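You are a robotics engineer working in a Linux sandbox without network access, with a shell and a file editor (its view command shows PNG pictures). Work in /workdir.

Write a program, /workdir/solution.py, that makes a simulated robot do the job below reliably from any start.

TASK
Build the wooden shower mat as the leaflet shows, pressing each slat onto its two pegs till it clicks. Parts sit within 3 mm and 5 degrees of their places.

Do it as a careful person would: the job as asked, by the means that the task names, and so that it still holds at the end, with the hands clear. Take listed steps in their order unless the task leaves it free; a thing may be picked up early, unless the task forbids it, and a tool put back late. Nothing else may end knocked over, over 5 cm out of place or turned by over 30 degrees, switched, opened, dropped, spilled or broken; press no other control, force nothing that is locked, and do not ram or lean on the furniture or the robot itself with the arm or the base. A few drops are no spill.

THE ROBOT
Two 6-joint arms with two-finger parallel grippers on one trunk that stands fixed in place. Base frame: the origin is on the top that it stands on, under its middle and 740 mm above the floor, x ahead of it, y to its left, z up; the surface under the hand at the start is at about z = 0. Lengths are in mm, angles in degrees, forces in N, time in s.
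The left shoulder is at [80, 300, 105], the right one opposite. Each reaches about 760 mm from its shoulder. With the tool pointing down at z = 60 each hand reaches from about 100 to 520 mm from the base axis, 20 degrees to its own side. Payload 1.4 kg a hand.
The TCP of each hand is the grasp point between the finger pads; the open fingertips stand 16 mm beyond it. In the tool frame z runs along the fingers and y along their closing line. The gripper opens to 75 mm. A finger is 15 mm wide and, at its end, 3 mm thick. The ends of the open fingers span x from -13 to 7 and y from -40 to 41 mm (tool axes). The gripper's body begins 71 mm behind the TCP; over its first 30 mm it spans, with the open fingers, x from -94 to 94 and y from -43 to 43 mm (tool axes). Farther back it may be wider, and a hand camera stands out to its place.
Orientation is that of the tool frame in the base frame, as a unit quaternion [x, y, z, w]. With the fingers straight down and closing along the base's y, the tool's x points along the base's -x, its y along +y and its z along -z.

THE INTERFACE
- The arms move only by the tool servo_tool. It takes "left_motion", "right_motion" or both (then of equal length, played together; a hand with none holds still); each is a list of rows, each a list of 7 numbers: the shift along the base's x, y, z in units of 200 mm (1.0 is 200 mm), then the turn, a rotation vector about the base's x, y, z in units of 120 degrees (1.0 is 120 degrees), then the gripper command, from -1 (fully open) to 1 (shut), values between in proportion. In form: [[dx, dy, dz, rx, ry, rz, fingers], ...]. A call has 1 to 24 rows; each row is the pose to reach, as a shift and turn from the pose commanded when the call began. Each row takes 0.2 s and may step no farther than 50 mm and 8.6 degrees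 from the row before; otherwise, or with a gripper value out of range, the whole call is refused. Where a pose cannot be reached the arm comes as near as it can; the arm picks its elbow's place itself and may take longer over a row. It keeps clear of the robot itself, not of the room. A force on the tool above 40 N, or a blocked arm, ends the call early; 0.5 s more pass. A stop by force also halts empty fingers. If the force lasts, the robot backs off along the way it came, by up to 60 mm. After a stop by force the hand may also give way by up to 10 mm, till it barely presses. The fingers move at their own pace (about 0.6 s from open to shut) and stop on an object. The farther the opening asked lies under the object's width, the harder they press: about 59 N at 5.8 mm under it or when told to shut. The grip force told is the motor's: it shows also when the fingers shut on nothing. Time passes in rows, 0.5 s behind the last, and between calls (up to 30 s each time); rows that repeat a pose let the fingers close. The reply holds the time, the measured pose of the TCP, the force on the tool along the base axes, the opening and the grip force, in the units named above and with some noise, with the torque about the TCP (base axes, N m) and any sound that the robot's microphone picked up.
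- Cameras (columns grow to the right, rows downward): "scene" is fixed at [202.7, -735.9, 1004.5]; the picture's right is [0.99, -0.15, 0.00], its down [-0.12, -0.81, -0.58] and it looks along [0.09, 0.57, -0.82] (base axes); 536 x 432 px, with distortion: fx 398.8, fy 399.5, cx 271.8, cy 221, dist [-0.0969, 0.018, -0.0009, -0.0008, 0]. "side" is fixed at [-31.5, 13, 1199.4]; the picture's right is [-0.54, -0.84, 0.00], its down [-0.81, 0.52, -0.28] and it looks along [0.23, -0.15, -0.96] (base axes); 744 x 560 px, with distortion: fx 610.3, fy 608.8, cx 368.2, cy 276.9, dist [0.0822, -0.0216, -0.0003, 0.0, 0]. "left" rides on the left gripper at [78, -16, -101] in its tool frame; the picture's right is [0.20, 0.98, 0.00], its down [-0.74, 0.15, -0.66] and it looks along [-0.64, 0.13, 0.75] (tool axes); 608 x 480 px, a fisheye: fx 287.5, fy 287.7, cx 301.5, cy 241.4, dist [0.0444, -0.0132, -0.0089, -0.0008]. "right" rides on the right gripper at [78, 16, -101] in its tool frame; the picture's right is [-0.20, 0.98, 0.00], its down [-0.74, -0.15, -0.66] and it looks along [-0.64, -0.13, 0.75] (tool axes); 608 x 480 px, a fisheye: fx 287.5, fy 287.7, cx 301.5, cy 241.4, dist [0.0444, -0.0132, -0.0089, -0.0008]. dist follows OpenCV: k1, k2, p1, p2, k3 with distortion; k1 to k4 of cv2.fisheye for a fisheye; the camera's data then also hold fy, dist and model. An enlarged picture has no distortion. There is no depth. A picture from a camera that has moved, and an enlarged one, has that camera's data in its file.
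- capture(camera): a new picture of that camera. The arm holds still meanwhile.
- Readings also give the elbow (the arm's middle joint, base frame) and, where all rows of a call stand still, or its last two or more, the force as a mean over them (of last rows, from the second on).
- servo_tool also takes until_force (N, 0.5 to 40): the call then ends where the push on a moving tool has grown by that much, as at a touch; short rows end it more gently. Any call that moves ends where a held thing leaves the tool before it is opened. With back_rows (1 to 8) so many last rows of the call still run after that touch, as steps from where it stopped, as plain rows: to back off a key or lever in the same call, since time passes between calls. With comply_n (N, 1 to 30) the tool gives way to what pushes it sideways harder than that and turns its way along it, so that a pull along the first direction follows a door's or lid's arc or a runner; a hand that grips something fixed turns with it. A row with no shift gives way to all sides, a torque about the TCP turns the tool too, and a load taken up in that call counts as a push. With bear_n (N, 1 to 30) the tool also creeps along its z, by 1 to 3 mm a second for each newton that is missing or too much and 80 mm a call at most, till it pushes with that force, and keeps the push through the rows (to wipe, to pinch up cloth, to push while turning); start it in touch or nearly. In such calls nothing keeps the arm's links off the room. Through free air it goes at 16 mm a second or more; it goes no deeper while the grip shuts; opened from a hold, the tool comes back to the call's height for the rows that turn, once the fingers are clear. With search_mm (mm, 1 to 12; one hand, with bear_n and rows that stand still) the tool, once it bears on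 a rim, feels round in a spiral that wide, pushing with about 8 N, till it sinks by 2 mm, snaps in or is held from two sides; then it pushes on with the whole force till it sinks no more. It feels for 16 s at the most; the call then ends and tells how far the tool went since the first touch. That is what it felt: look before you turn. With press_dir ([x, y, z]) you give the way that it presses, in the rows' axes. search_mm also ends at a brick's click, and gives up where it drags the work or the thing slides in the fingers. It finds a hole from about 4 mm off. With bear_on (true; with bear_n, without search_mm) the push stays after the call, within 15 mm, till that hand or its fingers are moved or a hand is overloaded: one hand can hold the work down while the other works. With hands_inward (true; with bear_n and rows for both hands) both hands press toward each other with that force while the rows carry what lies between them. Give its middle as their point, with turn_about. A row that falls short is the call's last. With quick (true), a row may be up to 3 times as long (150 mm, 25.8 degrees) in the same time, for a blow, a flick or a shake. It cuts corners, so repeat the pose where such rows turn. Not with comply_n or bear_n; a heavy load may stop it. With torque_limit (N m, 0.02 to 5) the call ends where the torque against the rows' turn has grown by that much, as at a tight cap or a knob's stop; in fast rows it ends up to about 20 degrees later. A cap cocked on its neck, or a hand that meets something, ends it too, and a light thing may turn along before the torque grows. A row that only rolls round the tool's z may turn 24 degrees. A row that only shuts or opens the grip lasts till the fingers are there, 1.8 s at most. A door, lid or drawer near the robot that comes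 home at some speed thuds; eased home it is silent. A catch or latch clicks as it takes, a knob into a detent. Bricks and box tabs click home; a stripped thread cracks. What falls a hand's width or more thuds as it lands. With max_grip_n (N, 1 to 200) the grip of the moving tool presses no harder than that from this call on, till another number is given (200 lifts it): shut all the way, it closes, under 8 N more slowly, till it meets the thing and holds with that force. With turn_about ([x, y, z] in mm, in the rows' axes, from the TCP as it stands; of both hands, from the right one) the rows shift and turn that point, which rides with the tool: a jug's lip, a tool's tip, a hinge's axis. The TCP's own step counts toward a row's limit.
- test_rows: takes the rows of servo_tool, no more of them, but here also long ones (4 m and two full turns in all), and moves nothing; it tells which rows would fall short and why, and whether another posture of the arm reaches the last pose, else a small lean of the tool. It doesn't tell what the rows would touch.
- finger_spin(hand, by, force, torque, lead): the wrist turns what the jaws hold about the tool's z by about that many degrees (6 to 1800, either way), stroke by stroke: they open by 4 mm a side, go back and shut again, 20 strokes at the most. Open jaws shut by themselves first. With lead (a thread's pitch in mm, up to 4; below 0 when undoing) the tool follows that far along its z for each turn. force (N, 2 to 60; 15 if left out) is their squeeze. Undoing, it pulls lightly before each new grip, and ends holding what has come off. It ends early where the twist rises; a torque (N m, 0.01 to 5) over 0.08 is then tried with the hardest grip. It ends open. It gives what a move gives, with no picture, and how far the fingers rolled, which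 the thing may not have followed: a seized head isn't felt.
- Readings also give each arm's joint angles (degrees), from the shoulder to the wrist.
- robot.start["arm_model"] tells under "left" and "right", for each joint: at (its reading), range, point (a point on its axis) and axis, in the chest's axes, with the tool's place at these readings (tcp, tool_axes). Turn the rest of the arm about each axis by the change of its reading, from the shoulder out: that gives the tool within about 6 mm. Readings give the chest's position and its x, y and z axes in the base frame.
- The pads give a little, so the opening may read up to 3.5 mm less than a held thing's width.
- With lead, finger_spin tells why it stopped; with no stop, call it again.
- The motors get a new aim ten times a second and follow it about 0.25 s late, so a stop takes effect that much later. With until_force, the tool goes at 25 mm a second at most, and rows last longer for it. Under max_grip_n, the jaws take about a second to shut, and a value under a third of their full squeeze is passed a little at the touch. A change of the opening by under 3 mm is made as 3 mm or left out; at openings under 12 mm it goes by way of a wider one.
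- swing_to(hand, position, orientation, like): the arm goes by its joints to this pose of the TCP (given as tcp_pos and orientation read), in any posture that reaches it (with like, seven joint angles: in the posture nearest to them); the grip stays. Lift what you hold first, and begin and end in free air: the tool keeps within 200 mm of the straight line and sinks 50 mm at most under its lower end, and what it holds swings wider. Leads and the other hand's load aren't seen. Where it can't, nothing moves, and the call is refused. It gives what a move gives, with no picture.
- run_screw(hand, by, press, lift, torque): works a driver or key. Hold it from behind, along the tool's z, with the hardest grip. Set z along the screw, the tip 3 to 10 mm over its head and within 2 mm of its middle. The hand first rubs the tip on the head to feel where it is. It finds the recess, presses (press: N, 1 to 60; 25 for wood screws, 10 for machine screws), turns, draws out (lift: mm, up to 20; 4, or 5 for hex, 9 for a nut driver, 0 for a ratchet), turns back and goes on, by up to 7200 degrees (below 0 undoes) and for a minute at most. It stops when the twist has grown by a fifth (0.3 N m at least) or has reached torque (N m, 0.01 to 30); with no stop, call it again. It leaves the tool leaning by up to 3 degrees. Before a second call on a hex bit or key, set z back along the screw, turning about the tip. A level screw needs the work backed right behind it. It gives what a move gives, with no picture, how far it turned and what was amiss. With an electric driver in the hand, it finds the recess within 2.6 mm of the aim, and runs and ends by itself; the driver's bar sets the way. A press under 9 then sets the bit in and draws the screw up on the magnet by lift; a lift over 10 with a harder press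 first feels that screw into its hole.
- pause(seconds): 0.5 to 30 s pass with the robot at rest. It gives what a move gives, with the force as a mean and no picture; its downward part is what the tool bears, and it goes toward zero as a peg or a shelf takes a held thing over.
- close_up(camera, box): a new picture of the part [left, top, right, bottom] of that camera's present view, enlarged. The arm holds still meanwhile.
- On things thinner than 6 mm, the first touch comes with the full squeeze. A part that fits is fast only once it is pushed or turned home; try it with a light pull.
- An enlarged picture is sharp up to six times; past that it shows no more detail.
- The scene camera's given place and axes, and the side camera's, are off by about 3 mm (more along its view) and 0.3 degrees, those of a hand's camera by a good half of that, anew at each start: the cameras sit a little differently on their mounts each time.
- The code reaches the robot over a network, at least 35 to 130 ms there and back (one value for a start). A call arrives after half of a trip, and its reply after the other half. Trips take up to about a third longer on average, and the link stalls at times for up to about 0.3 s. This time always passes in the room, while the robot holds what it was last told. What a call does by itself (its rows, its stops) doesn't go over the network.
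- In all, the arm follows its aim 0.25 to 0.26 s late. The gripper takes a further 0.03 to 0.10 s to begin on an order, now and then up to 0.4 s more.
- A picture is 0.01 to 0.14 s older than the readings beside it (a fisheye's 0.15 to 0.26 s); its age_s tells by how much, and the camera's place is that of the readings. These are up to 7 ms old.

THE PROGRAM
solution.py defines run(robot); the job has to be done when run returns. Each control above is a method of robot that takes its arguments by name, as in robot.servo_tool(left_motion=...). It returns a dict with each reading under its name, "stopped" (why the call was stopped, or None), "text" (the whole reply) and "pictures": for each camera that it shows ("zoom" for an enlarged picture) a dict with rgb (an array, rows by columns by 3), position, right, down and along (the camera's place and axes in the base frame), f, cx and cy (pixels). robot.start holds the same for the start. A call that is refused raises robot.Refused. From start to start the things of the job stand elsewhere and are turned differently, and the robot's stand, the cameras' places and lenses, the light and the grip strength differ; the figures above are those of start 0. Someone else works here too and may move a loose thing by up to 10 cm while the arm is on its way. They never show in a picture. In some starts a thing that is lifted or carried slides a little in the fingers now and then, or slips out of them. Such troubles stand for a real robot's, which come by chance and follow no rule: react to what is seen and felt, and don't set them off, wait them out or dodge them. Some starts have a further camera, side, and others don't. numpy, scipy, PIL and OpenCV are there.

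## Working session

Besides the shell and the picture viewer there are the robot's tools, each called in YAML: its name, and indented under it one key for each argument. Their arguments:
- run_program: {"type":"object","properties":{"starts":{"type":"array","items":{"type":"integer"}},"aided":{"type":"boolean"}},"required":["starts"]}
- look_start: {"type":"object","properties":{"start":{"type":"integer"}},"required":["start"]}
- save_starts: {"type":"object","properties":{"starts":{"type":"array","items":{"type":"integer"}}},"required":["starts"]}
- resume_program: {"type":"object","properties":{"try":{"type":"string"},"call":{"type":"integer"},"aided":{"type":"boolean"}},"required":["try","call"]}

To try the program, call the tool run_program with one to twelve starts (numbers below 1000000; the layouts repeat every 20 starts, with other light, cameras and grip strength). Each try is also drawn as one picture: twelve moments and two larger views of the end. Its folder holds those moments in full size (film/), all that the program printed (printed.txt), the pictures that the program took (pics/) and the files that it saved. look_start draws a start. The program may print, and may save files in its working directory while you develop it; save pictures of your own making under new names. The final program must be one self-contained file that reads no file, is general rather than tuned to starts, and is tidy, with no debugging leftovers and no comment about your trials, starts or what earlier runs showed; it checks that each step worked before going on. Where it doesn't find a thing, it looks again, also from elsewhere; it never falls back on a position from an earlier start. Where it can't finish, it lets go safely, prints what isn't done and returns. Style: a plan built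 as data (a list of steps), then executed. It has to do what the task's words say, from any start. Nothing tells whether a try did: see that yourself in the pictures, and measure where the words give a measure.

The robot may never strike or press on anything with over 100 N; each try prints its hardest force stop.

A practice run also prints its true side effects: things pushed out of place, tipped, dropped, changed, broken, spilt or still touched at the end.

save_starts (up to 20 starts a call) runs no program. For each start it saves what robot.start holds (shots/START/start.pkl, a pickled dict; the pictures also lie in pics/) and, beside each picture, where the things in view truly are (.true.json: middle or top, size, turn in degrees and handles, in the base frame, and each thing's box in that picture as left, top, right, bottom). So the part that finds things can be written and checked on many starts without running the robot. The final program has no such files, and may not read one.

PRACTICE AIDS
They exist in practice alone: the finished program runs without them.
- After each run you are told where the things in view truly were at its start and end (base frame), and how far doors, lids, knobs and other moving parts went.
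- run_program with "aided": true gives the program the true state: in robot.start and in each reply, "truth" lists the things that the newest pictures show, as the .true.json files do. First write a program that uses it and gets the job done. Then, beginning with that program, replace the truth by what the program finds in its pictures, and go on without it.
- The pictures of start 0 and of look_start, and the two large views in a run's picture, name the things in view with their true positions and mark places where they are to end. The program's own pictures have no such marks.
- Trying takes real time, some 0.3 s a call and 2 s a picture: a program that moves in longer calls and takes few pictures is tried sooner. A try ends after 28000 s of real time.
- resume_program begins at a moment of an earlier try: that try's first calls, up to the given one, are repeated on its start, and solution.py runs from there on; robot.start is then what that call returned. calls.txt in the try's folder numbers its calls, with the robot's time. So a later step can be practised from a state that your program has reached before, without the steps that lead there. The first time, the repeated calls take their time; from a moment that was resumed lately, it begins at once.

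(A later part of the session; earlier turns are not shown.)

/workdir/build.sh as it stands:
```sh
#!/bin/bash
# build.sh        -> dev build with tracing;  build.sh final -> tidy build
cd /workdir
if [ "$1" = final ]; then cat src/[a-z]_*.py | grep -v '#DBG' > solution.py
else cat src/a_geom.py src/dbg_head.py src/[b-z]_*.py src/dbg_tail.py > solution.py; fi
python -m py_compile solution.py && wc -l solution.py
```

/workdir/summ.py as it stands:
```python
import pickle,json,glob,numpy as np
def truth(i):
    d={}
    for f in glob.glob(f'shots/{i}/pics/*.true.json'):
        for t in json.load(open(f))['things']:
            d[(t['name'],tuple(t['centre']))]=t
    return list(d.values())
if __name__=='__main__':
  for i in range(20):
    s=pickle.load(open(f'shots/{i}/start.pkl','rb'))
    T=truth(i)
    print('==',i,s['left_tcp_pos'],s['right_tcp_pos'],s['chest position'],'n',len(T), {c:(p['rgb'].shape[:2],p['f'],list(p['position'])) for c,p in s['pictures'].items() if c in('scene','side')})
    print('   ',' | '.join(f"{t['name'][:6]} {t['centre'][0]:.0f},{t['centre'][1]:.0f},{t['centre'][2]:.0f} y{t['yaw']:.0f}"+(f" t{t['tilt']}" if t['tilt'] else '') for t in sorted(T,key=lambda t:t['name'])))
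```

```bash
cd /workdir; cat src/d_bench.py src/e_plan.py src/dbg_head.py src/dbg_tail.py
```

```text
# ---------------------------------------------------------------- what lies where

KIT = grid_model() + stop_model() + board_model() + peg_model() + leaflet_model()


class Slat:
    """A loose slat as it was last seen; evidence tells how well."""

    def __init__(self, colour, frame, evidence):
        self.colour, self.pose, self.evidence = colour, frame, evidence

    def boxes(self):
        return moved(self.pose, slat_model(self.colour))


class Bench:
    """The grid on its board, the slats that are home on it, and the loose ones."""

    def __init__(self):
        self.grid = None
        self.seated = []        # (pose in the grid's frame, colour)
        self.loose = []

    def seated_boxes(self):
        return [one for seat, colour in self.seated for one in moved(seat, slat_model(colour))]

    def kit(self):
        return KIT + self.seated_boxes()

    def things(self, without=None):
        """All that is known to be there, in the base frame."""
        return moved(self.grid, self.kit()) + self.loose_boxes(without)

    def loose_boxes(self, without=None):
        return [one for slat in self.loose if slat is not without for one in slat.boxes()]

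    def find_grid(self, view, hidden):
        """The grid's level pose as a fixed camera sees it, or None."""
        for yaw in sorted(range(-44, 45, 4), key=abs):
            for guess in grid_shifts(view, self.kit(), flat_pose(350, 0, 0, yaw), hidden, 180, 2):
                fit = Fit([view], self.kit(), guess, (10, 10, 0.01, 0.01, 0.01, 3), hidden, reaches=(8, 4, 3))
                if fit.share > 0.55 and fit.count > 150:
                    return fit.pose
        return None

    def register(self, views, guess, hidden):
        """Put the pictures of one fixed camera where the grid shows that they were taken from."""
        fit = Fit(views, self.kit(), guess, (10, 10, 10, 0.6, 0.6, 1), hidden, reaches=(6, 3))
        for view in views:
            view.camera = self.grid @ inverse(fit.pose) @ view.camera

    def missing(self):
        """How many slats of each colour are neither home nor known to lie anywhere."""
        colours = [colour for _, colour in self.seated] + [slat.colour for slat in self.loose]
        return collections.Counter(dict.fromkeys(WOODS, 4)) - collections.Counter(colours)

    def examine(self, views, mark, hidden):
        """The slat that best explains the views near a place, or None."""
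        kit = moved(self.grid, self.kit())
        beside = [one for slat in self.loose if not in_line(mark, slat.pose) for one in slat.boxes()]
        others, best = kit + beside + hidden, None
        for _ in range(2):
            for rank, guess in enumerate(resting_poses(mark, [kit, kit + beside])):
                colour = slat_colour(views, guess, others)
                if colour not in WOODS:
                    continue
                fit = fit_slat(views, colour, guess, (8, 8, 1.5, 1.5 + tilt_of(guess) / 4, 1.5, 6), others, (10, 5, 3))
                evidence = fit.score * (0.9 if rank else 1)
                if (fit.share > 0.55 and evidence > (best.evidence if best else 55)
                        and slat_colour(views, fit.pose, others) == colour):
                    best = Slat(colour, fit.pose, evidence)
            if best is None or norm(difference(mark, best.pose)[[0, 1, 5]]) < 2:
                break
            mark = best.pose
        return best

    def note(self, views, marks, hidden, found, covered):
        """List the slats at these ranked marks, but for those marks that are covered by one found."""
        for _, mark in sorted(marks, key=lambda ranked: ranked[0]):
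            slat = None if any(covered(mark, other.pose) for other in found) else self.examine(views, mark, hidden)
            rivals = [other for other in self.loose if slat and clashing(slat.pose, other.pose)]
            if slat and not any(other in found and other.evidence > slat.evidence for other in rivals):
                self.loose = [other for other in self.loose if other not in rivals] + [slat]
                found.append(slat)

    def search_on_top(self, views, centre, half_x, half_y, hidden):
        """Look round a place for missing slats, which may lie on others or on the grid."""
        for colour in self.missing():
            known, marks = self.things() + hidden, []
            for view, height in itertools.product(views, (32, 48)):
                plane = pose((*centre[:2], height), self.grid[:3, :3])
                marks += enumerate(slat_marks(view, plane, half_x, half_y, 2, known, colour))
            self.note(views, marks, hidden, [slat for slat in self.loose if slat.colour == colour], in_line)
            self.report('on top ' + colour)  #DBG

    def search(self, views, centre, half_x, half_y, hidden):
        """Bring the list of loose slats up to date with what some views show round a place."""
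        plane, marks, found = pose((*centre[:2], 24), self.grid[:3, :3]), [], []
        for view in views:
            view.tint = tint_of(view, self.grid)
            marks += enumerate(slat_marks(view, plane, half_x, half_y, 9,
                                          hidden + moved(self.grid, leaflet_model() + self.seated_boxes())))
        self.note(views, marks, hidden, found, overlapping)
        for slat in list(self.loose):
            if slat not in found and np.all(np.abs(apply(inverse(plane), slat.pose[:3, 3])[:2]) < (half_x, half_y)):
                others = self.things(slat) + hidden
                if slat_colour(views, slat.pose, others) not in (None, slat.colour):
                    trace('  gone', slat.colour, slat.pose[:3, 3])  #DBG
                    self.loose.remove(slat)
        self.report('loose')  #DBG
#DBG
    def report(self, tag):  #DBG
        trace('  ' + tag, ' | '.join(f'{s.colour[0]} {s.pose[0, 3]:.0f},{s.pose[1, 3]:.0f},{s.pose[2, 3]:.0f} y{yaw_of(s.pose) % 180:.0f} t{tilt_of(s.pose):.0f} e{s.evidence:.0f}' for s in sorted(self.loose, key=lambda s: (s.colour, s.pose[1, 3]))))  #DBG

    def overshoot(self, points):
        """How far points reach into the room of the leaflet."""
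        if self.grid is None:
            return 0.0
        x, y, z = apply(inverse(self.grid), points).T
        return max(np.minimum(x - BOARD_HALF[0] - 0.6 * z, 2 * (LEAFLET_HALF + 15 - np.abs(y))).max(), 0)


# ---------------------------------------------------------------- choosing arm, slat and grasp

HALF_TURN = flat_pose(0, 0, 0, 180)
GRIPS = [(along, pitch) for along in (0, -13, 13, -26, 26) for pitch in (8, 0, 15, -8, 22, -15, 29, -23)]
FINGER_SIDES = np.array([(x, thickness, z) for z, thickness, xs in (
    (16, 3.0, (-4, 4)), (11, 3.9, (-9, 0, 5)), (6, 4.7, (-14, -4, 6)), (-7, 7.0, (-28, -10, 8))) for x in xs])


def grasp_pose(along, pitch, roll=0.0, depth=10.0):
    """The tool in a slat's frame, its fingertips at this place along the slat and this deep under its top."""
    return (pose((along, 0, SLAT[2] / 2 - depth), turn((roll, 0, 0)) @ pointing_down(0, pitch))
            @ pose((0, 0, -16)))


def strain(arm, tool, bench):
    """How awkward it is for an arm to work at this pose of the tool; infinite if it can't."""
    outward = (tool[:3, 3] - arm.chain.points[0]) * (1, 1, 0)
    if norm(outward) > 660:
        return np.inf
    body = apply(tool, HAND_BODY)
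    from_base = min(np.linalg.norm(body[:, :2] - arm.chain.points[0, :2], axis=1).min(), norm(outward) - 66)
    if from_base < 76 or body[:, 2].min() < 42 or norm(tool[:2, 3] - arm.chain.points[0, :2] * (1, -1)) < 260:
        return np.inf
    angles, miss = arm.posture_for(pose(outward / norm(outward) * 5 + (0, 0, 14)) @ tool)
    if miss > 0.5:
        return np.inf
    room = np.abs(arm.chain.limits - angles[:, None]).min(1) / (5, 5, 14, 6, 5, 5)
    return 10 * np.exp(-room).sum() + 15 * np.exp((80 - from_base) / 10) + bench.overshoot(body) / 3


class Grasp:
    """A way for an arm to take a slat: tool is the hand's pose in the slat's frame."""

    def __init__(self, arm, slat, grip, tool, opening, cost):
        self.arm, self.slat, self.grip, self.tool, self.opening, self.cost = arm, slat, grip, tool, opening, cost

    def target(self, height):
        """The tool's pose this high above the grasp, with the fingers' true middle over the slat's."""
        return raised(self.slat.pose @ self.tool @ pose((0, -np.median(self.arm.middle or [0]), 0)), height)


def grasps(arm, slat, bench):
    """The best grasp of a slat for each grip, where the arm reaches it and the fingers have room."""
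    if norm(slat.pose[:2, 3] - arm.chain.points[0, :2]) > 680:
        return []
    obstacles = near(bench.things(slat), slat.pose, 90)
    best = {}
    for flip in (np.eye(4), HALF_TURN):
        lean = np.degrees(np.arcsin((slat.pose @ flip)[2, 1]))
        for grip in GRIPS:
            choices = []
            for roll, depth, opening in itertools.product((0, -10 * np.sign(lean)) if abs(lean) > 14 else (0,),
                                                          (10, 8), (58, 52, 47)):
                tool = flip @ grasp_pose(*grip, roll, depth)
                sides = FINGER_SIDES + (0, opening / 2, 0)
                room = distance_to(obstacles, apply(slat.pose @ tool, np.vstack([sides, sides * (1, -1, 1)])))
                slack = (opening - SLAT[1]) / 2 - abs(roll) / 8
                cost = 8 * np.exp(-min(room, 6) / 2) + 8 * np.exp(-slack / 2) + (10 - depth) / 2 + abs(roll) / 20
                choices.append((cost if room > -1 else np.inf, opening, tool))
            cost, opening, tool = min(choices, key=lambda choice: choice[0])
            if cost < np.inf:
                cost += strain(arm, slat.pose @ tool, bench) + (grip[0] / 20) ** 2 + ((grip[1] - 6) / 16) ** 2
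            if cost < (best[grip].cost if grip in best else np.inf):
                best[grip] = Grasp(arm, slat, grip, tool, opening, cost)
    return list(best.values())


def placing(arm, place, held, bench):
    """The strain of putting a held slat at a place, and that place, turned end for end if that is easier."""
    return min(((strain(arm, end @ inverse(held), bench), end) for end in (place, place @ HALF_TURN)),
               key=lambda choice: choice[0])


def squared(held, middle):
    """A slat's pose in the tool's frame once the closing fingers have turned it square to themselves."""
    across = np.array([0, np.sign(held[1, 1]), 0])
    along = np.cross(across, held[:3, 2]) / norm(np.cross(across, held[:3, 2]))
    return pose((held[0, 3], middle, held[2, 3]), np.array([along, across, np.cross(along, across)]).T)


def finger_middle(held):
    """Where a held slat's axis passes the fingertips, along the tool's y."""
    return held[1, 3] - held[1, 0] * held[0, 3] / held[0, 0]


import pickle, time, os, traceback
np.set_printoptions(precision=1, suppress=True, linewidth=220)
_T = {'n': 0, 'pic': 0, 'out': None, 'show': None, 't0': time.time()}
def PICTURE(): return 'c%d' % _T['n']
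def trace(*a):
    if _T['out'] is None: _T['out'] = open('trace.txt', 'w')
    print('%4d' % _T['n'], *a, file=_T['out'], flush=True)
def show(view, fit, tag=''):
    if _T['show']: _T['show'](view, fit, tag)
def extra(reply):
    known = ('clock', 'left', 'right', 'chest')
    return [l for l in reply['text'].split('\n') if not l.startswith(known) or 'short' in l or 'reach' in l] or ''


class Rec:
    def __init__(s, robot): s.robot = robot; s.log = [('start', {}, s.pack(robot.start))]; s.start = robot.start; s.Refused = robot.Refused
    def pack(s, r):
        r = dict(r); r['pictures'] = {c: dict(p, rgb=cv2.imencode('.png', p['rgb'], [cv2.IMWRITE_PNG_COMPRESSION, 1])[1]) for c, p in r['pictures'].items()}
        return r
    def __getattr__(s, n):
        def f(**k):
            _T['n'] += 1
            try: r = getattr(s.robot, n)(**k)
            except s.Refused as e:
                s.log.append((n, k, str(e))); raise
            s.log.append((n, k, s.pack(r))); return r
        return f
_run = run
def run(robot):
    robot = Rec(robot)
    try: _run(robot)
    finally:
        trace('real', round(time.time() - _T['t0']), 'cpu', round(time.process_time()))
        pickle.dump(robot.log, open('log.pkl', 'wb'))
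```

```bash
cd /workdir; cat src/f_work.py
```

```text
# ---------------------------------------------------------------- the work

Step = collections.namedtuple("Step", "colour quarter across")
HOVER = 48.0
CLOSE_UPS = {"middle": ((110, -280, 20), (560, 280, 20)), "left": ((130, 50, 20), (600, 620, 20)),
             "right": ((130, -620, 20), (600, -50, 20))}
SEARCH_AREAS = [("left", (0, 330, 0), 230, 190), ("right", (0, -330, 0), 230, 190), ("middle", (-30, 0, 0), 200, 150)]
PECKS = [(0, 0), (0, 0), (1.8, 0), (-1.8, 0), (0, 1.8), (0, -1.8)]     # where the holes are tried, from their place
PRESSES = (12, 16, 20, 24, 28, 32, 35, 38, 41, 44, 47)                  # N, of which friction takes a part
SLIDES = [(0, 0, 0), (0, 5, 0), (0, 0, 10), (0, 0, -10), (10, 0, 0), (-10, 0, 0)]     # of a held slat: x, z and pitch
OUTLOOKS = [(240, 230, 130, -5), (230, 430, 130, 15), (380, 400, 110, 15), (380, 200, 110, -15), (230, 60, 130, -45)]


class Job:
    """Both arms at the bench, and the things they do there."""

    def __init__(self, robot):
        self.robot, self.bench = robot, Bench()
        self.arms = [Arm(robot, "left"), Arm(robot, "right")]
        self.cameras = {name: View(picture) for name, picture in robot.start["pictures"].items()
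                        if name in ("scene", "side")}
        self.seat_strain = functools.cache(
            lambda arm, step, grip: placing(arm, self.place(step), inverse(grasp_pose(*grip)), self.bench)[0])

    def place(self, step):
        return self.bench.grid @ seat_pose(step.quarter, step.across)

    # ------------------------------------------------------------ getting about

    def park(self, arm):
        if not arm.parked:
            rest = pose((110, arm.side * 520, 140), pointing_down(arm.side * 75))
            arm.travel(arm.posture_for(rest)[0], self.bench.overshoot)
            arm.grip(arm.opening)
            arm.parked = True

    def go(self, arm, tool):
        for other in self.arms:
            if other is not arm:
                self.park(other)
        arm.travel(arm.posture_for(tool)[0], self.bench.overshoot)

    # ------------------------------------------------------------ looking

    def close_up(self, camera, low, high):
        whole = self.cameras[camera]
        pixels = whole.project(corners(low, high))
        frame = np.clip(np.r_[pixels.min(0), pixels.max(0)].round(), 0, np.tile(whole.rgb.shape[1::-1], 2))
        return View(self.robot.close_up(camera=camera, box=frame.astype(int).tolist())["pictures"]["zoom"])

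    def survey(self):
        """Find the grid and the loose slats with the fixed cameras."""
        bench, hidden = self.bench, [one for arm in self.arms for one in arm.boxes()]
        sightings = []
        for camera in self.cameras:
            views = {part: self.close_up(camera, *span) for part, span in CLOSE_UPS.items()}
            grid = bench.find_grid(views["middle"], hidden)
            trace('grid by', camera, None if grid is None else (grid[:3, 3], yaw_of(grid)))  #DBG
            if grid is not None:
                sightings.append((views, grid, views["middle"].camera[2, 2] ** 6))
        if not sightings:
            raise Setback("the grid was not seen")
        if bench.grid is None:
            bench.grid = flat_pose(*np.average([(*grid[:3, 3], yaw_of(grid)) for _, grid, _ in sightings], axis=0,
                                               weights=[weight for _, _, weight in sightings]))
        for views, grid, _ in sightings:
            bench.register(list(views.values()), grid, hidden)
        for search in (bench.search, bench.search_on_top):
            for part, centre, half_x, half_y in SEARCH_AREAS:
                search([views[part] for views, _, _ in sightings], apply(bench.grid, centre), half_x, half_y, hidden)

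    def look(self, arm, doubt=4.0, unsure=()):
        """A picture from a hand, and whether the things that it shows told where the hand truly is.

        doubt: how far off the hand may be (mm). unsure: boxes that may hide things, but tell nothing.
        """
        bench, view = self.bench, arm.view()
        model = bench.kit() + moved(inverse(bench.grid), bench.loose_boxes() + list(unsure))
        carried = [box(view.tool @ arm.held.pose, SLAT + (8, 3, 3), "other")] if arm.held else []

        def fit(guess, doubt):
            reaches = [reach for reach in (24, 16, 10, 6, 3) if reach < 3 * doubt]
            return Fit([view], model, guess, (doubt,) * 3 + (doubt / 3,) * 3, carried, reaches, pivot=view.tool[:3, 3])

        best = fit(bench.grid, doubt)
        if best.share < 0.7 and doubt < 10:
            best = max(best, fit(bench.grid, 10), key=lambda one: one.score)
        if best.share < 0.7 and norm(view.tool[:2, 3] - bench.grid[:2, 3]) < 220:
            fits = [fit(guess, 10) for guess in grid_shifts(view, model, bench.grid, carried, 50, 4)]
            best = max(best, *fits, key=lambda one: one.score)
        placed = best.share > 0.55 and best.count > 80
        trace('  look', arm.hand, PICTURE(), best.count, round(best.share, 2), difference(view.tool, bench.grid @ inverse(best.pose) @ view.tool), 'spread', best.spread, '' if placed else 'NOT PLACED'); show(view, best)  #DBG
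        if placed:
            view.correct(bench.grid @ inverse(best.pose) @ view.tool)
        view.tint = tint_of(view, bench.grid)
        return view, placed

    def sight(self, arm, doubt=4.0, unsure=()):
        """Look from a hand that touches nothing, and learn from it how far its readings are off."""
        view, placed = self.look(arm, doubt, unsure)
        if placed:
            arm.learn(view.tool)
        return view, placed

    def acquaint(self, arm):
        """Learn an arm's errors over the grid, whose pattern tells them best."""
        for x, y in ((-50, 100), (-80, 60), (-30, 140)):
            self.go(arm, self.bench.grid @ pose((x, arm.side * y, 115), pointing_down(-arm.side * 35, 5)))
            if arm.adrift:
                arm.feel()
            if self.sight(arm, 12)[1]:
                return
        raise Setback(f"the {arm.hand} hand's camera did not find the grid")

    def look_round(self, arm, doubted=None):
        """Search the hand's surroundings for loose slats; one that is doubted has to be found anew."""
        view, _ = self.sight(arm, 10)
        self.bench.loose = [slat for slat in self.bench.loose if slat is not doubted]
        for search in (self.bench.search, self.bench.search_on_top):
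            search([view], apply(view.tool, (-30, 0, 0)), 180, 180, [])

    def lacking(self, steps):
        wanted = collections.Counter(step.colour for step in steps)
        return wanted - collections.Counter(slat.colour for slat in self.bench.loose)

    def seek(self, steps):
        """Look from more and more places until there is a loose slat for each of these steps."""
        for arm in self.arms:
            if self.lacking(steps) and not arm.parked:
                self.park(arm)
                self.survey()
        for x, y, z, yaw in OUTLOOKS:
            for arm in self.arms:
                if self.lacking(steps):
                    self.go(arm, pose((x, arm.side * y, z), pointing_down(arm.side * yaw)))
                    self.look_round(arm)

    # ------------------------------------------------------------ choosing

    def cost(self, grasp, step, failures):
        """Of taking a slat this way to a seat; a grip that doesn't suit the seat can be changed on the way."""
        strain = self.seat_strain(grasp.arm, step, grasp.grip)
        if strain == np.inf:
            strain = 60 + min(self.seat_strain(grasp.arm, step, grip) for grip in GRIPS)
        return grasp.cost + strain + 8 * failures[grasp.arm, grasp.grip]

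    def choose(self, steps, failures):
        """The grasp for the first of these steps that leaves good ones for the rest; a slat on the grid first."""
        slats = [slat for slat in self.bench.loose if slat.colour == steps[0].colour]
        costs, best = np.full((len(steps), len(slats)), 1e3), {}
        for (column, slat), arm in itertools.product(enumerate(slats), self.arms):
            in_the_way = np.abs(apply(inverse(self.bench.grid), slat.pose[:3, 3])[:2]).max() < 165
            for grasp, (row, step) in itertools.product(grasps(arm, slat, self.bench), enumerate(steps)):
                cost = self.cost(grasp, step, failures) - 200 * (in_the_way and row == 0) - (row == 0)
                cost += 200 / slat.evidence
                if cost < costs[row, column]:
                    costs[row, column], best[row, column] = cost, grasp
        for row, column in zip(*linear_sum_assignment(costs)):
            if row == 0 and (row, column) in best:
                return best[row, column]
        raise Setback(f"no {steps[0].colour} slat is within reach")

    # ------------------------------------------------------------ taking a slat

    def find_again(self, grasp, step, failures):
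        """Look down on the chosen slat, and choose the grasp anew for how it is seen to lie."""
        arm, before = grasp.arm, grasp.slat
        self.look_round(arm, before)
        choices = [choice for slat in self.bench.loose if slat.colour == step.colour and in_line(slat.pose, before.pose)
                   for choice in grasps(arm, slat, self.bench)]
        if not choices:
            raise Setback("the slat is not where it was seen")
        return min(choices, key=lambda choice: self.cost(choice, step, failures)
                   + norm(difference(arm.true_tool(), choice.target(HOVER))) / 30)

    def track(self, arm, slat):
        """Measure hand and slat in one picture."""
        view, _ = self.sight(arm)
        others = self.bench.things(slat)
        fit = fit_slat([view], slat.colour, slat.pose, (4, 4, 2, 2, 2, 3), others, (10, 5, 3))
        trace('  track', fit.count, round(fit.share, 2), difference(slat.pose, fit.pose), 'spread', fit.spread); show(view, fit, 's')  #DBG
        if fit.share < 0.55 or fit.count < 40:
            raise Setback("the slat was lost from sight")
        slat.pose = fit.pose

    def fetch(self, grasp, step, failures):
        """Steer the fingers round a slat by the hand's camera, grip it and lift it."""
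        arm, earlier = grasp.arm, failures.copy()
        failures[arm, grasp.grip] += 1
        self.go(arm, grasp.target(HOVER))
        grasp = self.find_again(grasp, step, earlier)
        failures[arm, grasp.grip] = earlier[arm, grasp.grip] + 1
        trace('grasp', arm.hand, grasp.grip, grasp.opening, round(grasp.cost, 1), grasp.slat.pose[:3, 3], 'middle', np.round(arm.middle, 1))  #DBG
        arm.grip(grasp.opening)
        if norm(difference(arm.true_tool(), grasp.target(HOVER))) > 30:
            self.go(arm, grasp.target(HOVER))
            self.track(arm, grasp.slat)
        sideways = min((grasp.opening - SLAT[1]) / 5 + 0.5, 3.0)
        for height, limits in ((20, (5, sideways, 5, 4, 4, 2)), (0, (6, 3.5, 2.8, 4, 4, 3))):
            for _ in range(5):
                arm.glide(grasp.target(height), tries=3)
                self.track(arm, grasp.slat)
                miss = difference(*(inverse(grasp.slat.pose) @ tool for tool in (grasp.target(height), arm.true_tool())))
                trace('at', height, miss)  #DBG
                if np.all(np.abs(miss) < limits):
                    break
            else:
                raise Setback("the fingers did not get round the slat")
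        tool = arm.true_tool()
        arm.grip(0)
        self.bench.loose.remove(grasp.slat)
        if not arm.holding():
            raise Setback("the fingers did not close on the slat")
        arm.held = Slat(step.colour, squared(inverse(tool) @ grasp.slat.pose, np.median(arm.middle or [0])), 100)
        arm.glide(raised(tool, 25), 6.0)
        self.measure(arm, self.sight(arm)[0])
        arm.middle.append(finger_middle(arm.held.pose))

    # ------------------------------------------------------------ putting it in place

    def measure(self, arm, view):
        """Find how the held slat sits in the fingers, where it may have slid; give its pose."""
        held, others = arm.held, self.bench.things()

        def fit(guess, doubt, reaches):
            return Fit([view], slat_model(held.colour), view.tool @ guess, doubt, others, reaches, spacing=2.0)

        best = still = fit(held.pose, (1, 1, 1.5, 1, 2, 1), (3, 3))
        if still.share < 0.88:
            best = max((fit(pose((x, 0, z), turn((0, pitch, 0))) @ held.pose, (5, 2, 4, 1, 6, 1), (reach, 4, 3))
                        for x, z, pitch in SLIDES for reach in (6, 14)), key=lambda one: one.score * one.share)
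        trace('  held', best.count, round(best.share, 2), difference(held.pose, inverse(view.tool) @ best.pose), 'still', round(still.share, 2)); show(view, best, 'h')  #DBG
        if max(best.share, still.share) < 0.55 or max(best.count, still.count) < 35:
            raise Setback("the held slat was not made out")
        if best.share >= min(0.88, still.share + 0.15):
            held.pose = inverse(view.tool) @ best.pose
        return view.tool @ held.pose

    def steer(self, arm, goal, limits, tries, slant=(0, 0)):
        """Bring the held slat to a pose by the hand's camera, and give its miss.

        slant: the line, in mm sideways for each mm up, along which a miss in height does no harm.
        """
        for _ in range(tries):
            arm.glide(goal @ inverse(arm.held.pose), 3.5, tries=4)
            view, placed = self.sight(arm)
            miss = difference(goal, self.measure(arm, view))
            miss[:2] -= miss[2] * np.array(slant)
            trace('steer', round(goal[2, 3] - HOME_HEIGHT), miss)  #DBG
            if placed and np.all(np.abs([norm(miss[:2]), miss[2], norm(miss[3:5]), miss[5]]) < limits):
                break
        return miss

    def carry(self, arm, place):
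        """Carry the held slat over a place; give that place, turned the way the slat is to go in."""
        for _ in range(2):
            strain, end = placing(arm, place, arm.held.pose, self.bench)
            if strain == np.inf:
                raise Setback("the slat needs another grip")
            above = raised(end @ inverse(arm.held.pose), HOVER)
            if norm(difference(arm.true_tool(), above)) < 40:
                break
            self.go(arm, above)
            self.measure(arm, self.sight(arm, 10)[0])
        return end

    def height_on_pegs(self, arm, place):
        """How far the higher of the held slat's two holes is above home."""
        view, _ = self.look(arm)
        seen = inverse(place) @ self.measure(arm, view)
        trace('on pegs', difference(np.eye(4), seen), arm.heard)  #DBG
        return seen[2, 3] + PEG_OFFSET * abs(seen[2, 0])

    def lower(self, arm, aim):
        """Lower the held slat onto the pegs by the shoulder alone, which keeps its line; give the posture before."""
        touching = raised(aim, ON_PEGS)
        arc = arm.chain.forward(arm.angles + arm.error - arm.dip(5)) @ inverse(arm.true_tool())
        rise = difference(touching, arc @ touching)
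        miss = self.steer(arm, arc @ touching, (1.2, 3.0, 2.5, 0.8), 4, rise[:2] / rise[2])
        above = arm.angles
        arm.follow([above + arm.dip(ON_PEGS + rise[2] + miss[2] - 1, 4)], 3.0)
        return above

    def thread(self, arm, place):
        """Set the held slat's holes on the pegs with a light push; give the joints' angles for home."""
        arm.glide(raised(place, 24) @ inverse(arm.held.pose), 5.0, tries=2)
        for shift in PECKS:
            above = self.lower(arm, place @ pose((*shift, 0)))
            height = self.height_on_pegs(arm, place)
            home = arm.chain.solve(place @ inverse(arm.held.pose), arm.angles, arm.error, 1.0)[0]
            if 5.5 < height < 8 and not arm.clicked:
                arm.bear(home, 10)
                height = self.height_on_pegs(arm, place)
            if height < 5.5 or arm.clicked:
                return home
            arm.follow([above], 5.0)
        raise Setback("the slat did not go onto its pegs")

    def press(self, arm, home):
        """Press harder and harder until the slat clicks, then ease off."""
        for force in PRESSES:
            if arm.clicked or arm.force > 35:
                break
            arm.bear(home, force)
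        trace('pressed', force, round(arm.force), arm.heard)  #DBG
        arm.bear(home, 0, 12.0)
        if not arm.clicked:
            raise Setback("the slat did not click")

    def let_go(self, arm, place):
        """Open the fingers a little and lift them straight off a slat that lies at this place."""
        tool, arm.held = place @ inverse(arm.held.pose), None
        arm.grip(SLAT[1] + 6)
        arm.glide(raised(tool, 15), 5.0)
        arm.glide(raised(tool, HOVER), 12.0)

    def inspect(self, arm, colour, place):
        """The slat that the hand sees at the place where it was let go, or None."""
        view, _ = self.sight(arm, unsure=[box(place, SLAT + 4, "other")])
        others = self.bench.things()
        fit = fit_slat([view], colour, place, (3, 3, 3, 2, 2, 2), others, (8, 4, 3))
        trace('inspect', fit.count, round(fit.share, 2), difference(place, fit.pose), slat_colour([view], place, others)); show(view, fit, 'i')  #DBG
        if fit.share > 0.5 and fit.count > 30:
            return Slat(colour, fit.pose, fit.score)
        return Slat(colour, place, 30) if slat_colour([view], place, others) == colour else None

    def seat(self, arm, step):
        """Carry the held slat to its seat, press it home, let go and see that it stays there."""
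        place = self.carry(arm, self.place(step))
        arm.heard = ""
        # Once it has clicked the slat is fast, and must not be pulled at whatever else goes wrong.
        try:
            self.press(arm, self.thread(arm, place))
        except Setback:
            if not arm.clicked:
                raise
        try:
            self.let_go(arm, place)
            stayed = self.inspect(arm, step.colour, place) is not None
        except Setback:
            stayed = True
        if not stayed:
            raise Setback("the slat did not stay on its pegs")
        self.bench.seated.append((seat_pose(step.quarter, step.across), step.colour))

    def free_place(self, arm):
        """A clear place on the board where the arm can lay down what it holds and take it up again."""
        choices = []
        for x, y, yaw in itertools.product((-80, -40, 0, 40, 80), (205, 250, 300, 350), range(0, 180, 30)):
            place = self.bench.grid @ flat_pose(x, arm.side * y, BOARD_TOP + SLAT[2] / 2, yaw)
            rim = apply(place, list(itertools.product(np.linspace(-70, 70, 8), (-20, 0, 20), (-3,))))
            room = distance_to(moved(self.bench.grid, stop_model() + grid_model()) + self.bench.loose_boxes(), rim)
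            if room > 8:
                choices.append((20 * np.exp(-room / 10) + norm(place[:2, 3] - arm.tool[:2, 3]) / 100, place))
        choices = [(cost + placing(arm, place, arm.held.pose, self.bench)[0], place)
                   for cost, place in sorted(choices, key=lambda choice: choice[0])[:30]]
        if not choices:
            raise Setback("the board has no free place")
        return min(choices, key=lambda choice: choice[0])[1]

    def set_down(self, arm):
        colour = arm.held.colour
        place = self.carry(arm, self.free_place(arm))
        self.steer(arm, raised(place, 15), (5, 4, 4, 4), 2)
        arm.glide(raised(place, -1) @ inverse(arm.held.pose))
        self.let_go(arm, place)
        self.bench.loose.append(self.inspect(arm, colour, place) or Slat(colour, place, 30))

    # ------------------------------------------------------------ a whole step

    def recover(self):
        """After a setback, bring the hands back to empty and clear, and see where things now lie."""
        for arm in self.arms:
            if not arm.parked:
                if not (arm.held and arm.holding()):
                    arm.held = None
                    arm.grip(arm.opening or max(arm.gap + 6, 50))
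                arm.glide(raised(arm.true_tool(), max(90 - arm.true_tool()[2, 3], 0)), 8.0)
                if arm.lessons and not arm.held:
                    self.look_round(arm)
                if arm.lessons and arm.adrift:
                    self.acquaint(arm)
                if arm.held:
                    self.set_down(arm)

    def get_ready(self):
        for arm in self.arms:
            self.park(arm)
        self.survey()
        for arm in self.arms:
            self.acquaint(arm)

    def perform(self, steps, failures):
        """Do the first of these steps, which are all that are left of one colour."""
        if not all(arm.lessons for arm in self.arms):
            self.get_ready()
        if self.lacking(steps):
            self.seek(steps)
        grasp = self.choose(steps, failures)
        self.fetch(grasp, steps[0], failures)
        self.seat(grasp.arm, steps[0])

    def attempt(self, steps):
        """Try the first of these steps until it is done or the tries are used up; tell whether it is done."""
        failures = collections.Counter()
        for number in range(10):
            try:
                if number:
                    self.recover()
                self.perform(steps, failures)
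                return True
            except (Setback, self.robot.Refused) as setback:
                trace('SETBACK', setback)  #DBG
                print(f"{describe(steps[0])}: {setback}")
        return False

    def finish(self):
        """Lay down anything that is held, and take the hands away."""
        for action, arm in itertools.product((self.set_down, self.park), self.arms):
            for _ in range(2):
                try:
                    if action == self.park or (arm.held and arm.holding()):
                        action(arm)
                except (Setback, self.robot.Refused) as setback:
                    print(f"clearing the {arm.hand} hand: {setback}")


def describe(step):
    return f"{step.colour} slat, {('far left', 'near left', 'near right', 'far right')[step.quarter]}"


# The leaflet's steps: in each quarter of the grid, from its middle outward, a cream, an orange and a brown slat.
PLAN = [Step("cream", 0, 26), Step("cream", 1, 26), Step("cream", 2, 26), Step("cream", 3, 26),
        Step("orange", 3, 76), Step("orange", 2, 76), Step("orange", 1, 76), Step("orange", 0, 76),
        Step("brown", 0, 126), Step("brown", 1, 126), Step("brown", 2, 126), Step("brown", 3, 126)]


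def run(robot):
    job, left = Job(robot), list(PLAN)
    while left and job.attempt([step for step in left if step.colour == left[0].colour]):
        trace('DONE', left[0])  #DBG
        left.pop(0)
    job.finish()
    print("Not done: " + "; ".join(map(describe, left)) if left else "All twelve slats clicked home.")
```

```bash
cd /workdir; ./build.sh; python -m pyflakes solution.py 2>&1 | head; cat t17.py; cat t10.py; cat tr.sh; cat dev.py
```

```text
1536 solution.py
python3.13: No module named pyflakes
"""regression of survey + hand views on the 008/009 logs: python t17.py SRCDIR"""
import sys,pickle,glob,time,types
D=sys.argv[1]
for f in sorted(glob.glob(f'/workdir/{D}/[a-z]_*.py')): exec(compile(open(f).read(),f,'exec'))
trace=show=lambda *a:None
PICTURE=lambda:''
from summ import truth
np.set_printoptions(precision=1,suppress=True,linewidth=170)
LOGS={int(p.split('start')[1].split('/')[0]):p for p in glob.glob('runs/00[89]_start*/log.pkl')}
def report(tag,F,T):
    seen=set(); out=[]; errs=[]
    for s in F:
        t=min(T,key=lambda t:norm(np.array(t['centre'][:2])-s.pose[:2,3])); d=s.pose[:3,3]-t['centre']
        if norm(d)<30: seen.add(tuple(t['centre']))
        if norm(d)>8 or s.colour not in t['name']: out.append(f"{s.colour[0]}/{t['name'][0]}{d.round(0)}e{s.evidence:.0f}")
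        else: errs.append(d)
    print(tag,len(seen),'mean',np.mean(errs,0),'sd',np.std(errs,0),' '.join(out))
for i in sorted(LOGS):
    log=pickle.load(open(LOGS[i],'rb')); st=log[0][2]; cu=[r for n,k,r in log if n=='close_up']
    g=[t for t in truth(i) if 'grid' in t['name']][0]['centre']; T=[t for t in truth(i) if 'slat' in t['name']]
    rb=types.SimpleNamespace(start=st,close_up=lambda **k:cu.pop(0)); J=Job(rb)
    for n,k,r in log:
        if n=='close_up': break
        if n=='servo_tool':
            for a in J.arms: a.read(r)
    J.survey(); report(f'{i} grid {J.bench.grid[:2,3]-g[:2]}',J.bench.loose,T)
    for A in J.arms:
        last=None; H=[]
        for n,k,r in log:
            if A.hand+'_tcp_pos' in r: last=r
            if n=='capture' and k['camera']==A.hand: H.append((last,r))
        sh=[]
        for j,(last,r) in enumerate(H[::-1]):
            A.read(last); A.error=A.expected_error(A.angles); rb.capture=lambda **k:r
            trace=lambda *a:sh.append(f'{a[3]}/{a[4]}') if a[0]=='  look' else None
            if j==0: J.sight(A,12)
            else: J.look_round(A)
        print('   ',A.hand,*sh,end='')
    report('\n    hands',J.bench.loose,T)
from dev import *
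from summ import truth
import types
def world(i):
    st=pickle.load(open(f'shots/{i}/start.pkl','rb')); rb=types.SimpleNamespace(start=st)
    arms=[Arm(rb,h) for h in('left','right')]; B=Bench(); T=truth(i)
    B.grid=flat_pose(*[t for t in T if 'grid' in t['name']][0]['centre'][:2],0)
    for t in T:
        if 'slat' in t['name']:
            P=resting_poses(flat_pose(*t['centre'],t['yaw']),moved(B.grid,board_model()))
            p=min(P,key=lambda p:abs(tilt_of(p)-t['tilt']))
            if abs(tilt_of(p)-t['tilt'])>4: print('  rest?',t['centre'],t['tilt'],[round(tilt_of(p)) for p in P])
            B.loose.append(Slat(t['name'].split()[0],p,100))
    return arms,B
if __name__=='__main__':
  for i in [int(a) for a in sys.argv[1:]] or range(20):
    arms,B=world(i); out=[]; t0=time.time()
    for colour,across in (('cream',26),('orange',76),('brown',126)):
        S=[s for s in B.loose if s.colour==colour]; C=np.full((4,4),1e3); best={}
        for A in arms:
            P=[{g:placing(A,B.grid@seat_pose(q,across),inverse(grasp_pose(*g)),B)[0] for g in GRIPS} for q in range(4)]
            for k,s in enumerate(S):
                for g in grasps(A,s,B):
                    for q in range(4):
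                        c=g.cost+P[q][g.grip]
                        if c<C[k,q]: C[k,q]=c; best[k,q]=g
        for k,q in sorted(zip(*linear_sum_assignment(C)),key=lambda x:x[1]):
            g=best.get((k,q)); out.append(f"{colour[0]}{q}:{g.arm.hand[0]}{g.grip[0]},{g.grip[1]},{g.opening}={C[k,q]:.0f}" if g else f"{colour[0]}{q}:NONE{S[k].pose[:2,3]}")
        B.loose=[s for s in B.loose if s.colour!=colour]
    print(i,' '.join(out),round(time.time()-t0),flush=True)
#!/bin/bash
# tr.sh RUN : one line per slat
python - "$@" <<'P'
import sys,re
for run in sys.argv[1:]:
    print('==',run); line=''
    for l in open(f'/workdir/runs/{run}/trace.txt'):
        n=l[:4].strip(); t=l[5:].rstrip(); nums=lambda s:[float(x) for x in re.findall(r'-?\d+\.?\d*',s)]
        if t.startswith('grasp'): line+=f"{n} {t[6]}{t[t.index('('):t.index(')')+1].replace(' ','')}{t[t.index(')')+2:t.index(')')+4]} "
        elif t.startswith('at '): line+='a' if t.startswith('at 20') else 'g'
        elif t.startswith('steer'): v=nums(t); line+=(' s' if v[0]>20 else f' {(v[1]**2+v[2]**2)**.5:.1f}')
        elif t.startswith('on pegs'): v=nums(t); line+=f' P({v[0]:.0f},{v[1]:.0f},{v[2]:.0f})'
        elif t.startswith('pressed'): line+=' F'+t[8:]
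        elif t.startswith('inspect'): v=nums(t); line+=f' I({v[1]},{(v[2]**2+v[3]**2)**.5:.1f},{v[4]:.1f})'
        elif 'NOT PLACED' in t: line+=f' NP{n}'
        elif t.startswith('  held'):
            v=nums(t)
            if v[1]<0.8 or max(map(abs,v[2:8]))>3: line+=f' H{n}({v[0]:.0f},{v[1]}:{v[2]:.0f},{v[4]:.0f},{v[6]:.0f})'
        elif t.startswith('SETBACK'): print(line,'!!',n,t[8:70]); line=''
        elif t.startswith('DONE'): print(line,t[18:21],t.split('=')[2][0]); line=''
        elif t.startswith('real'): print(line,n,t)
P
import pickle,glob,sys,json,time
for f in sorted(glob.glob('/workdir/src/[a-z]_*.py')): exec(compile(open(f).read(),f,'exec'))
trace=show=lambda *a:None
from mont import mont
np.set_printoptions(precision=2,suppress=True,linewidth=170)
def rd(r,hand): return pose(r[hand+'_tcp_pos'],Rotation.from_quat(r[hand+'_orientation']).as_matrix())
def draw(view,fit,k=0,z=2,gamma=0.7):
    im=(255*(view.rgb/255.)**gamma).astype(np.uint8)[:,:,::-1].copy()
    im[view.clear==0]=(im[view.clear==0]*0.7).astype(np.uint8)+np.uint8([50,0,0])
    im=cv2.resize(im,None,fx=z,fy=z,interpolation=cv2.INTER_CUBIC)
    for f in (fit if isinstance(fit,list) else [fit]):
        e=f.edges[k]; n0=sum(len(x.points) for x in f.edges[:k]); m=f.misses[n0:n0+len(e.points)]
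        for p,a in zip(e.pixels,m):
            c=(0,255,0) if abs(a)<0.7 else (0,255,255) if abs(a)<1.5 else (0,0,255)
            cv2.circle(im,(int(round((p[0]+.5)*z-.5)),int(round((p[1]+.5)*z-.5))),1,c,-1)
    return im
def handviews(log,hand):
    last=None
    for i,(n,k,r) in enumerate(log):
        if hand+'_tcp_pos' in r: last=r
        if n in('capture','close_up') and k['camera']==hand and last is not None:
            yield i,last,View(list(r['pictures'].values())[0],rd(last,hand),last[hand+'_finger_gap'])
```

```bash
cd /workdir; sed -i "s/moved(B.grid,board_model()))/[moved(B.grid,board_model())])/" t10.py; (time python t17.py src > v/t17.txt 2>&1) 2> v/t17.time & (time python t10.py > v/t10.txt 2>&1) 2> v/t10.time; wait; cat v/t17.txt v/t17.time v/t10.txt v/t10.time
```

```text
0 grid [-1.4  1.9] 12 mean [-1.5  1.7 -0.3] sd [0.5 0.5 0.7] 
    left 2093/0.91 1681/0.94 512/0.95    right 2084/0.91 2193/0.95 1121/0.94
    hands 12 mean [-1.3  1.7 -0.6] sd [0.4 0.4 0.9] 
1 grid [-1.1  0.1] 12 mean [-1.   0.3 -0.3] sd [0.7 0.5 0.9] 
    left 2047/0.91 1955/0.93 915/0.83    right 2021/0.92 1904/0.9 830/0.93
    hands 12 mean [-0.8  0.  -0.8] sd [0.7 0.8 1.3] 
2 grid [-0.6 -3. ] 12 mean [-0.9 -2.9 -0.4] sd [0.6 0.5 0.8] 
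    left 2106/0.92 1992/0.97 844/0.92    right 2011/0.92 1837/0.95 942/0.87
    hands 12 mean [-0.8 -2.9 -0.4] sd [0.6 0.6 0.9] 
5 grid [0.8 0.4] 12 mean [ 0.5  0.1 -0.2] sd [0.5 0.3 0.4] 
    left 2134/0.89 1993/0.96 518/0.85    right 2363/0.95 2392/0.98 1012/0.97
    hands 12 mean [ 1.   0.3 -0.9] sd [0.6 0.7 0.8] 
6 grid [3.1 2.5] 12 mean [ 2.8  2.3 -0.2] sd [1.3 0.5 1. ] 
    left 1955/0.85 1888/0.94 404/0.83    right 2298/0.95 2263/0.96 957/0.93
    hands 12 mean [ 2.9  2.1 -0.7] sd [1.6 0.7 1.2] 
9 grid [-1.8  2.3] 12 mean [-2.1  2.3 -0.3] sd [0.6 1.  0.7] 
    left 2083/0.91 1938/0.93 565/0.86    right 2004/0.91 1901/0.95 731/0.86
    hands 12 mean [-1.8  2.3 -0.6] sd [0.9 1.  0.7] 
10 grid [2.9 0.2] 12 mean [ 2.7  0.2 -0.5] sd [0.6 0.2 0.7] 
    left 1922/0.9 1678/0.96 346/0.93    right 2365/0.97 2291/0.95 1394/0.98
    hands 12 mean [ 3.1  0.1 -1.1] sd [0.7 0.6 0.9] o/o[-24.   5.  -2.]e79
11 grid [1.4 3.1] 12 mean [ 1.4  3.2 -0.9] sd [0.4 0.4 0.9] 
    left 2085/0.89 2328/0.92 1283/0.91    right 1796/0.89 1625/0.96 410/0.94
    hands 12 mean [ 1.5  3.3 -1.1] sd [0.6 0.6 0.7] 
12 grid [-6.4 -2.1] 12 mean [-6.4 -2.  -0.3] sd [0.7 0.4 0.4] o/o[-8. -3.  0.]e314 o/o[-8. -2. -0.]e343 b/b[-8. -2. -1.]e364 c/c[-8. -2. -0.]e350
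    left 2014/0.84 1883/0.88 531/0.84    right 2042/0.88 1949/0.9 806/0.92
    hands 12 mean [-6.1 -2.3 -0.5] sd [1.  0.4 0.8] c/c[-8. -2. -0.]e350 b/b[-8. -2. -1.]e159 o/o[-8. -1. -1.]e137 o/o[-10.  -0.   0.]e86 b/b[-9. -2. -1.]e130
17 grid [2.  5.4] 12 mean [ 1.6  5.3 -0.3] sd [0.5 0.5 0.5] 
    left 1902/0.85 1893/0.93 879/0.87    right 2063/0.89 2067/0.97 788/0.95
    hands 12 mean [ 1.5  5.3 -0.8] sd [2.3 0.6 1.1] 
18 grid [ 1.4 -1.3] 12 mean [ 1.  -1.4 -0.1] sd [0.5 0.4 0.5] 
    left 2011/0.84 1813/0.86 818/0.89    right 2007/0.85 1719/0.92 651/0.94
    hands 12 mean [ 1.1 -1.3 -0.6] sd [1.9 0.4 1.1] 

real	2m5.319s
user	2m5.248s
sys	0m0.495s
0 c0:r0,15,58=2 c1:l0,8,58=2 c2:l0,15,58=1 c3:r0,0,58=1 o0:l0,15,58=2 o1:l13,0,58=3 o2:r26,-8,58=6 o3:r-26,22,58=7 b0:l0,15,58=1 b1:l0,0,58=1 b2:r0,8,58=1 b3:r0,15,52=4 11
1 c0:l-13,15,58=3 c1:l0,0,58=1 c2:r26,0,58=6 c3:r-13,8,58=2 o0:l0,15,58=1 o1:l0,0,58=2 o2:r13,0,58=2 o3:r0,15,58=2 b0:l0,8,58=1 b1:l0,0,58=1 b2:r13,0,58=2 b3:r0,22,58=3 12
2 c0:l0,22,58=2 c1:l0,0,58=1 c2:r0,8,58=1 c3:r0,8,58=1 o0:l0,15,58=1 o1:l0,8,58=1 o2:r0,0,58=1 o3:r-13,22,58=3 b0:l0,8,58=1 b1:l26,-15,58=9 b2:r13,0,58=2 b3:r0,22,58=3 12
3 c0:l0,15,58=2 c1:l0,0,58=1 c2:r0,0,58=1 c3:r0,8,58=1 o0:l0,15,58=1 o1:l0,8,58=1 o2:r0,0,58=2 o3:r0,15,58=2 b0:l0,8,58=1 b1:l13,-8,58=3 b2:r0,8,58=1 b3:r13,-15,58=6 11
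4 c0:l0,15,58=2 c1:l0,0,58=1 c2:r26,0,58=4 c3:r0,8,58=1 o0:l0,15,58=1 o1:l13,-8,58=3 o2:r0,0,58=1 o3:r0,15,58=2 b0:l0,8,58=1 b1:l0,8,58=1 b2:r0,8,58=1 b3:r0,22,58=3 11
5 c0:l0,15,58=2 c1:l0,0,58=1 c2:r13,-8,58=3 c3:r0,8,58=1 o0:l0,8,58=1 o1:l0,0,58=2 o2:r13,-8,58=3 o3:r0,8,58=1 b0:l0,8,58=1 b1:l26,0,58=3 b2:r0,0,58=1 b3:r0,15,58=2 10
6 c0:l0,15,58=2 c1:l0,0,58=1 c2:r13,-8,58=3 c3:r0,8,58=1 o0:l0,8,58=2 o1:l0,8,58=1 o2:r13,-8,52=3 o3:r0,8,58=1 b0:l0,8,58=1 b1:l26,0,58=3 b2:r0,0,58=1 b3:r0,8,58=1 10
7 c0:l0,22,58=3 c1:l0,8,58=1 c2:r0,8,58=1 c3:r0,8,58=1 o0:l0,15,58=1 o1:l0,0,58=1 o2:r0,8,58=1 o3:r0,15,58=1 b0:l0,15,58=1 b1:l0,0,58=1 b2:r0,0,58=1 b3:r0,15,58=2 11
8 c0:l0,15,58=2 c1:l0,0,58=1 c2:r0,8,58=1 c3:r0,8,52=2 o0:l0,15,58=1 o1:l13,0,58=2 o2:r13,0,58=2 o3:r0,15,58=1 b0:l0,8,58=1 b1:l26,-8,58=5 b2:r0,0,58=2 b3:r0,22,58=3 11
9 c0:l0,15,58=2 c1:l0,15,58=1 c2:r0,0,58=1 c3:r0,8,58=1 o0:l0,15,58=1 o1:l0,8,58=1 o2:r0,8,58=2 o3:r0,15,58=2 b0:l0,8,58=1 b1:r0,8,58=1 b2:l26,-23,58=17 b3:r0,22,58=3 11
10 c0:r0,15,58=2 c1:l0,15,58=1 c2:r0,0,58=2 c3:r0,8,58=1 o0:l0,22,58=2 o1:l0,8,58=1 o2:r13,0,58=2 o3:r0,15,58=2 b0:l0,15,58=2 b1:l0,8,58=1 b2:r0,8,58=1 b3:r0,15,58=2 11
11 c0:l0,15,58=2 c1:l0,8,58=1 c2:r0,15,58=2 c3:r0,15,58=2 o0:l0,15,58=3 o1:l0,8,58=1 o2:r0,8,58=1 o3:r0,22,58=2 b0:l0,8,58=1 b1:l0,0,58=1 b2:r0,0,58=1 b3:r-13,29,58=6 11
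12 c0:l0,8,58=1 c1:l13,0,58=3 c2:r13,-8,58=3 c3:r0,8,58=1 o0:l0,8,58=1 o1:l0,0,58=1 o2:r13,0,58=2 o3:r0,8,58=1 b0:l0,8,58=1 b1:l0,8,58=2 b2:r0,0,58=1 b3:r0,15,58=2 9
13 c0:l0,15,58=2 c1:l0,0,58=1 c2:r0,15,58=3 c3:r0,15,58=2 o0:l0,8,58=1 o1:l0,0,58=1 o2:r0,8,58=1 o3:r0,22,58=3 b0:l0,8,58=1 b1:l13,-8,58=3 b2:r0,8,58=1 b3:r-13,29,58=6 12
14 c0:l0,15,58=1 c1:l0,0,58=1 c2:r0,0,58=1 c3:r0,8,58=1 o0:l0,15,58=1 o1:l0,8,58=1 o2:r13,-8,58=4 o3:r0,15,52=2 b0:l0,8,58=1 b1:l26,-8,58=5 b2:r0,8,58=1 b3:r13,-15,58=6 11
15 c0:l0,8,58=2 c1:l0,-23,58=7 c2:r13,8,58=4 c3:r0,15,58=2 o0:l0,15,58=1 o1:l0,8,58=1 o2:r0,8,58=1 o3:l0,22,58=2 b0:l0,8,58=1 b1:l0,0,58=1 b2:r0,8,58=1 b3:r-13,29,58=6 13
16 c0:l0,15,58=2 c1:l13,0,58=2 c2:r26,0,58=4 c3:r0,8,58=1 o0:l0,15,58=1 o1:l13,-8,58=3 o2:r0,0,58=1 o3:r0,15,58=2 b0:l0,8,58=1 b1:l0,0,58=1 b2:r0,8,58=1 b3:r0,22,58=3 11
17 c0:l0,15,58=2 c1:l0,0,58=1 c2:r0,0,58=1 c3:r0,8,58=1 o0:l0,15,58=1 o1:l0,8,58=1 o2:r0,0,58=1 o3:r0,15,58=2 b0:l0,8,58=1 b1:l0,0,58=1 b2:r0,8,58=1 b3:r0,22,58=3 11
18 c0:l0,15,58=2 c1:l0,0,58=1 c2:r0,0,58=1 c3:r0,8,58=1 o0:l0,15,58=1 o1:r0,15,58=1 o2:l26,-15,58=7 o3:r0,15,58=2 b0:l0,8,58=1 b1:l0,0,58=1 b2:r0,8,58=2 b3:r13,-15,58=5 11
19 c0:l0,15,58=3 c1:l0,0,58=1 c2:r0,0,58=1 c3:r0,8,58=1 o0:l0,15,58=1 o1:l13,-8,58=4 o2:r26,0,58=4 o3:r0,15,58=2 b0:l0,8,58=1 b1:l0,0,58=1 b2:r0,8,58=1 b3:r0,22,58=3 11

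real	3m43.057s
user	3m40.447s
sys	0m0.103s
```

```bash
cd /workdir; cat replay.py; ls -la runs/012_start9 | head -20; du -sh runs/*; df -h /workdir; free -m
```

```text
"""python replay.py RUN [first last]: run the present source on the logged replies; draws fits of calls first..last into v/r/"""
import sys,pickle,glob,os,shutil
for f in ['src/a_geom.py','src/dbg_head.py']+sorted(glob.glob('src/[b-z]_*.py')): exec(compile(open('/workdir/'+f).read(),f,'exec'))
src=open('/workdir/dev.py').read(); exec(src[src.index('def draw'):src.index('def handviews')])
def unpack(r):
    r=dict(r); r['pictures']={c:dict(p,rgb=cv2.imdecode(p['rgb'],1)) for c,p in r['pictures'].items()}; return r
class Refused(Exception): pass
class End(BaseException): pass
class Replay:
    Refused=Refused
    def __init__(s,run,last=10**9): s.log=pickle.load(open(f'/workdir/runs/{run}/log.pkl','rb')); s.start=unpack(s.log[0][2]); s.last=last
    def __getattr__(s,n):
        def f(**k):
            _T['n']+=1
            if _T['n']>min(s.last,len(s.log)-1): raise End('end')
            m,_,r=s.log[_T['n']]
            if m!=n: raise End(f'diverged at {_T["n"]}: {n} / {m}')
            if isinstance(r,str): raise Refused(r)
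            return unpack(r)
        return f
if __name__=='__main__':
    first,last=(int(a) for a in sys.argv[2:4]) if len(sys.argv)>2 else (10**9,10**9)
    shutil.rmtree('v/r',ignore_errors=True); os.makedirs('v/r')
    def sh(view,fit,tag):
        if _T['n']>=first: cv2.imwrite(f"v/r/{_T['n']}{tag}.png",draw(view,fit))
    _T['show']=sh; _T['out']=open('v/replay.txt','w')
    try: run(Replay(sys.argv[1],last))
    except End as e: print(e)
total 67240
drwxr-xr-x  4 agent agent     4096 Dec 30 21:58 .
drwxr-xr-x 23 agent agent     4096 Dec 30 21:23 ..
-rw-r--r--  1 agent agent    13914 Jan  1  1970 calls.txt
drwxr-xr-x  2 agent agent     4096 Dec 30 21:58 film
-rw-r--r--  1 agent agent  1285308 Jan  1  1970 film.png
-rw-r--r--  1 agent agent 67307331 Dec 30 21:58 log.pkl
drwxr-xr-x  2 agent agent    12288 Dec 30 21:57 pics
-rw-r--r--  1 agent agent      855 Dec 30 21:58 printed.txt
-rw-r--r--  1 agent agent    71280 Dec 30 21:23 solution.py
-rw-r--r--  1 agent agent   133198 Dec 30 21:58 trace.txt
21M	runs/002_start0
28M	runs/003_start0
6.7M	runs/004_start0
31M	runs/005_start0
26M	runs/006_start0
64M	runs/007_start0
25M	runs/008_start1
25M	runs/008_start2
25M	runs/009_start0
25M	runs/009_start10
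25M	runs/009_start11
25M	runs/009_start12
25M	runs/009_start17
26M	runs/009_start18
26M	runs/009_start5
25M	runs/009_start6
25M	runs/009_start9
3.5M	runs/010_start0
162M	runs/011_start0
208M	runs/012_start0
130M	runs/012_start9
Filesystem      Size  Used Avail Use% Mounted on
/dev/vda        252G  2.8G   79G   4% /
               total        used        free      shared  buff/cache   available
Mem:            3984         333        3388          13         485        3651
Swap:              0           0           0
```

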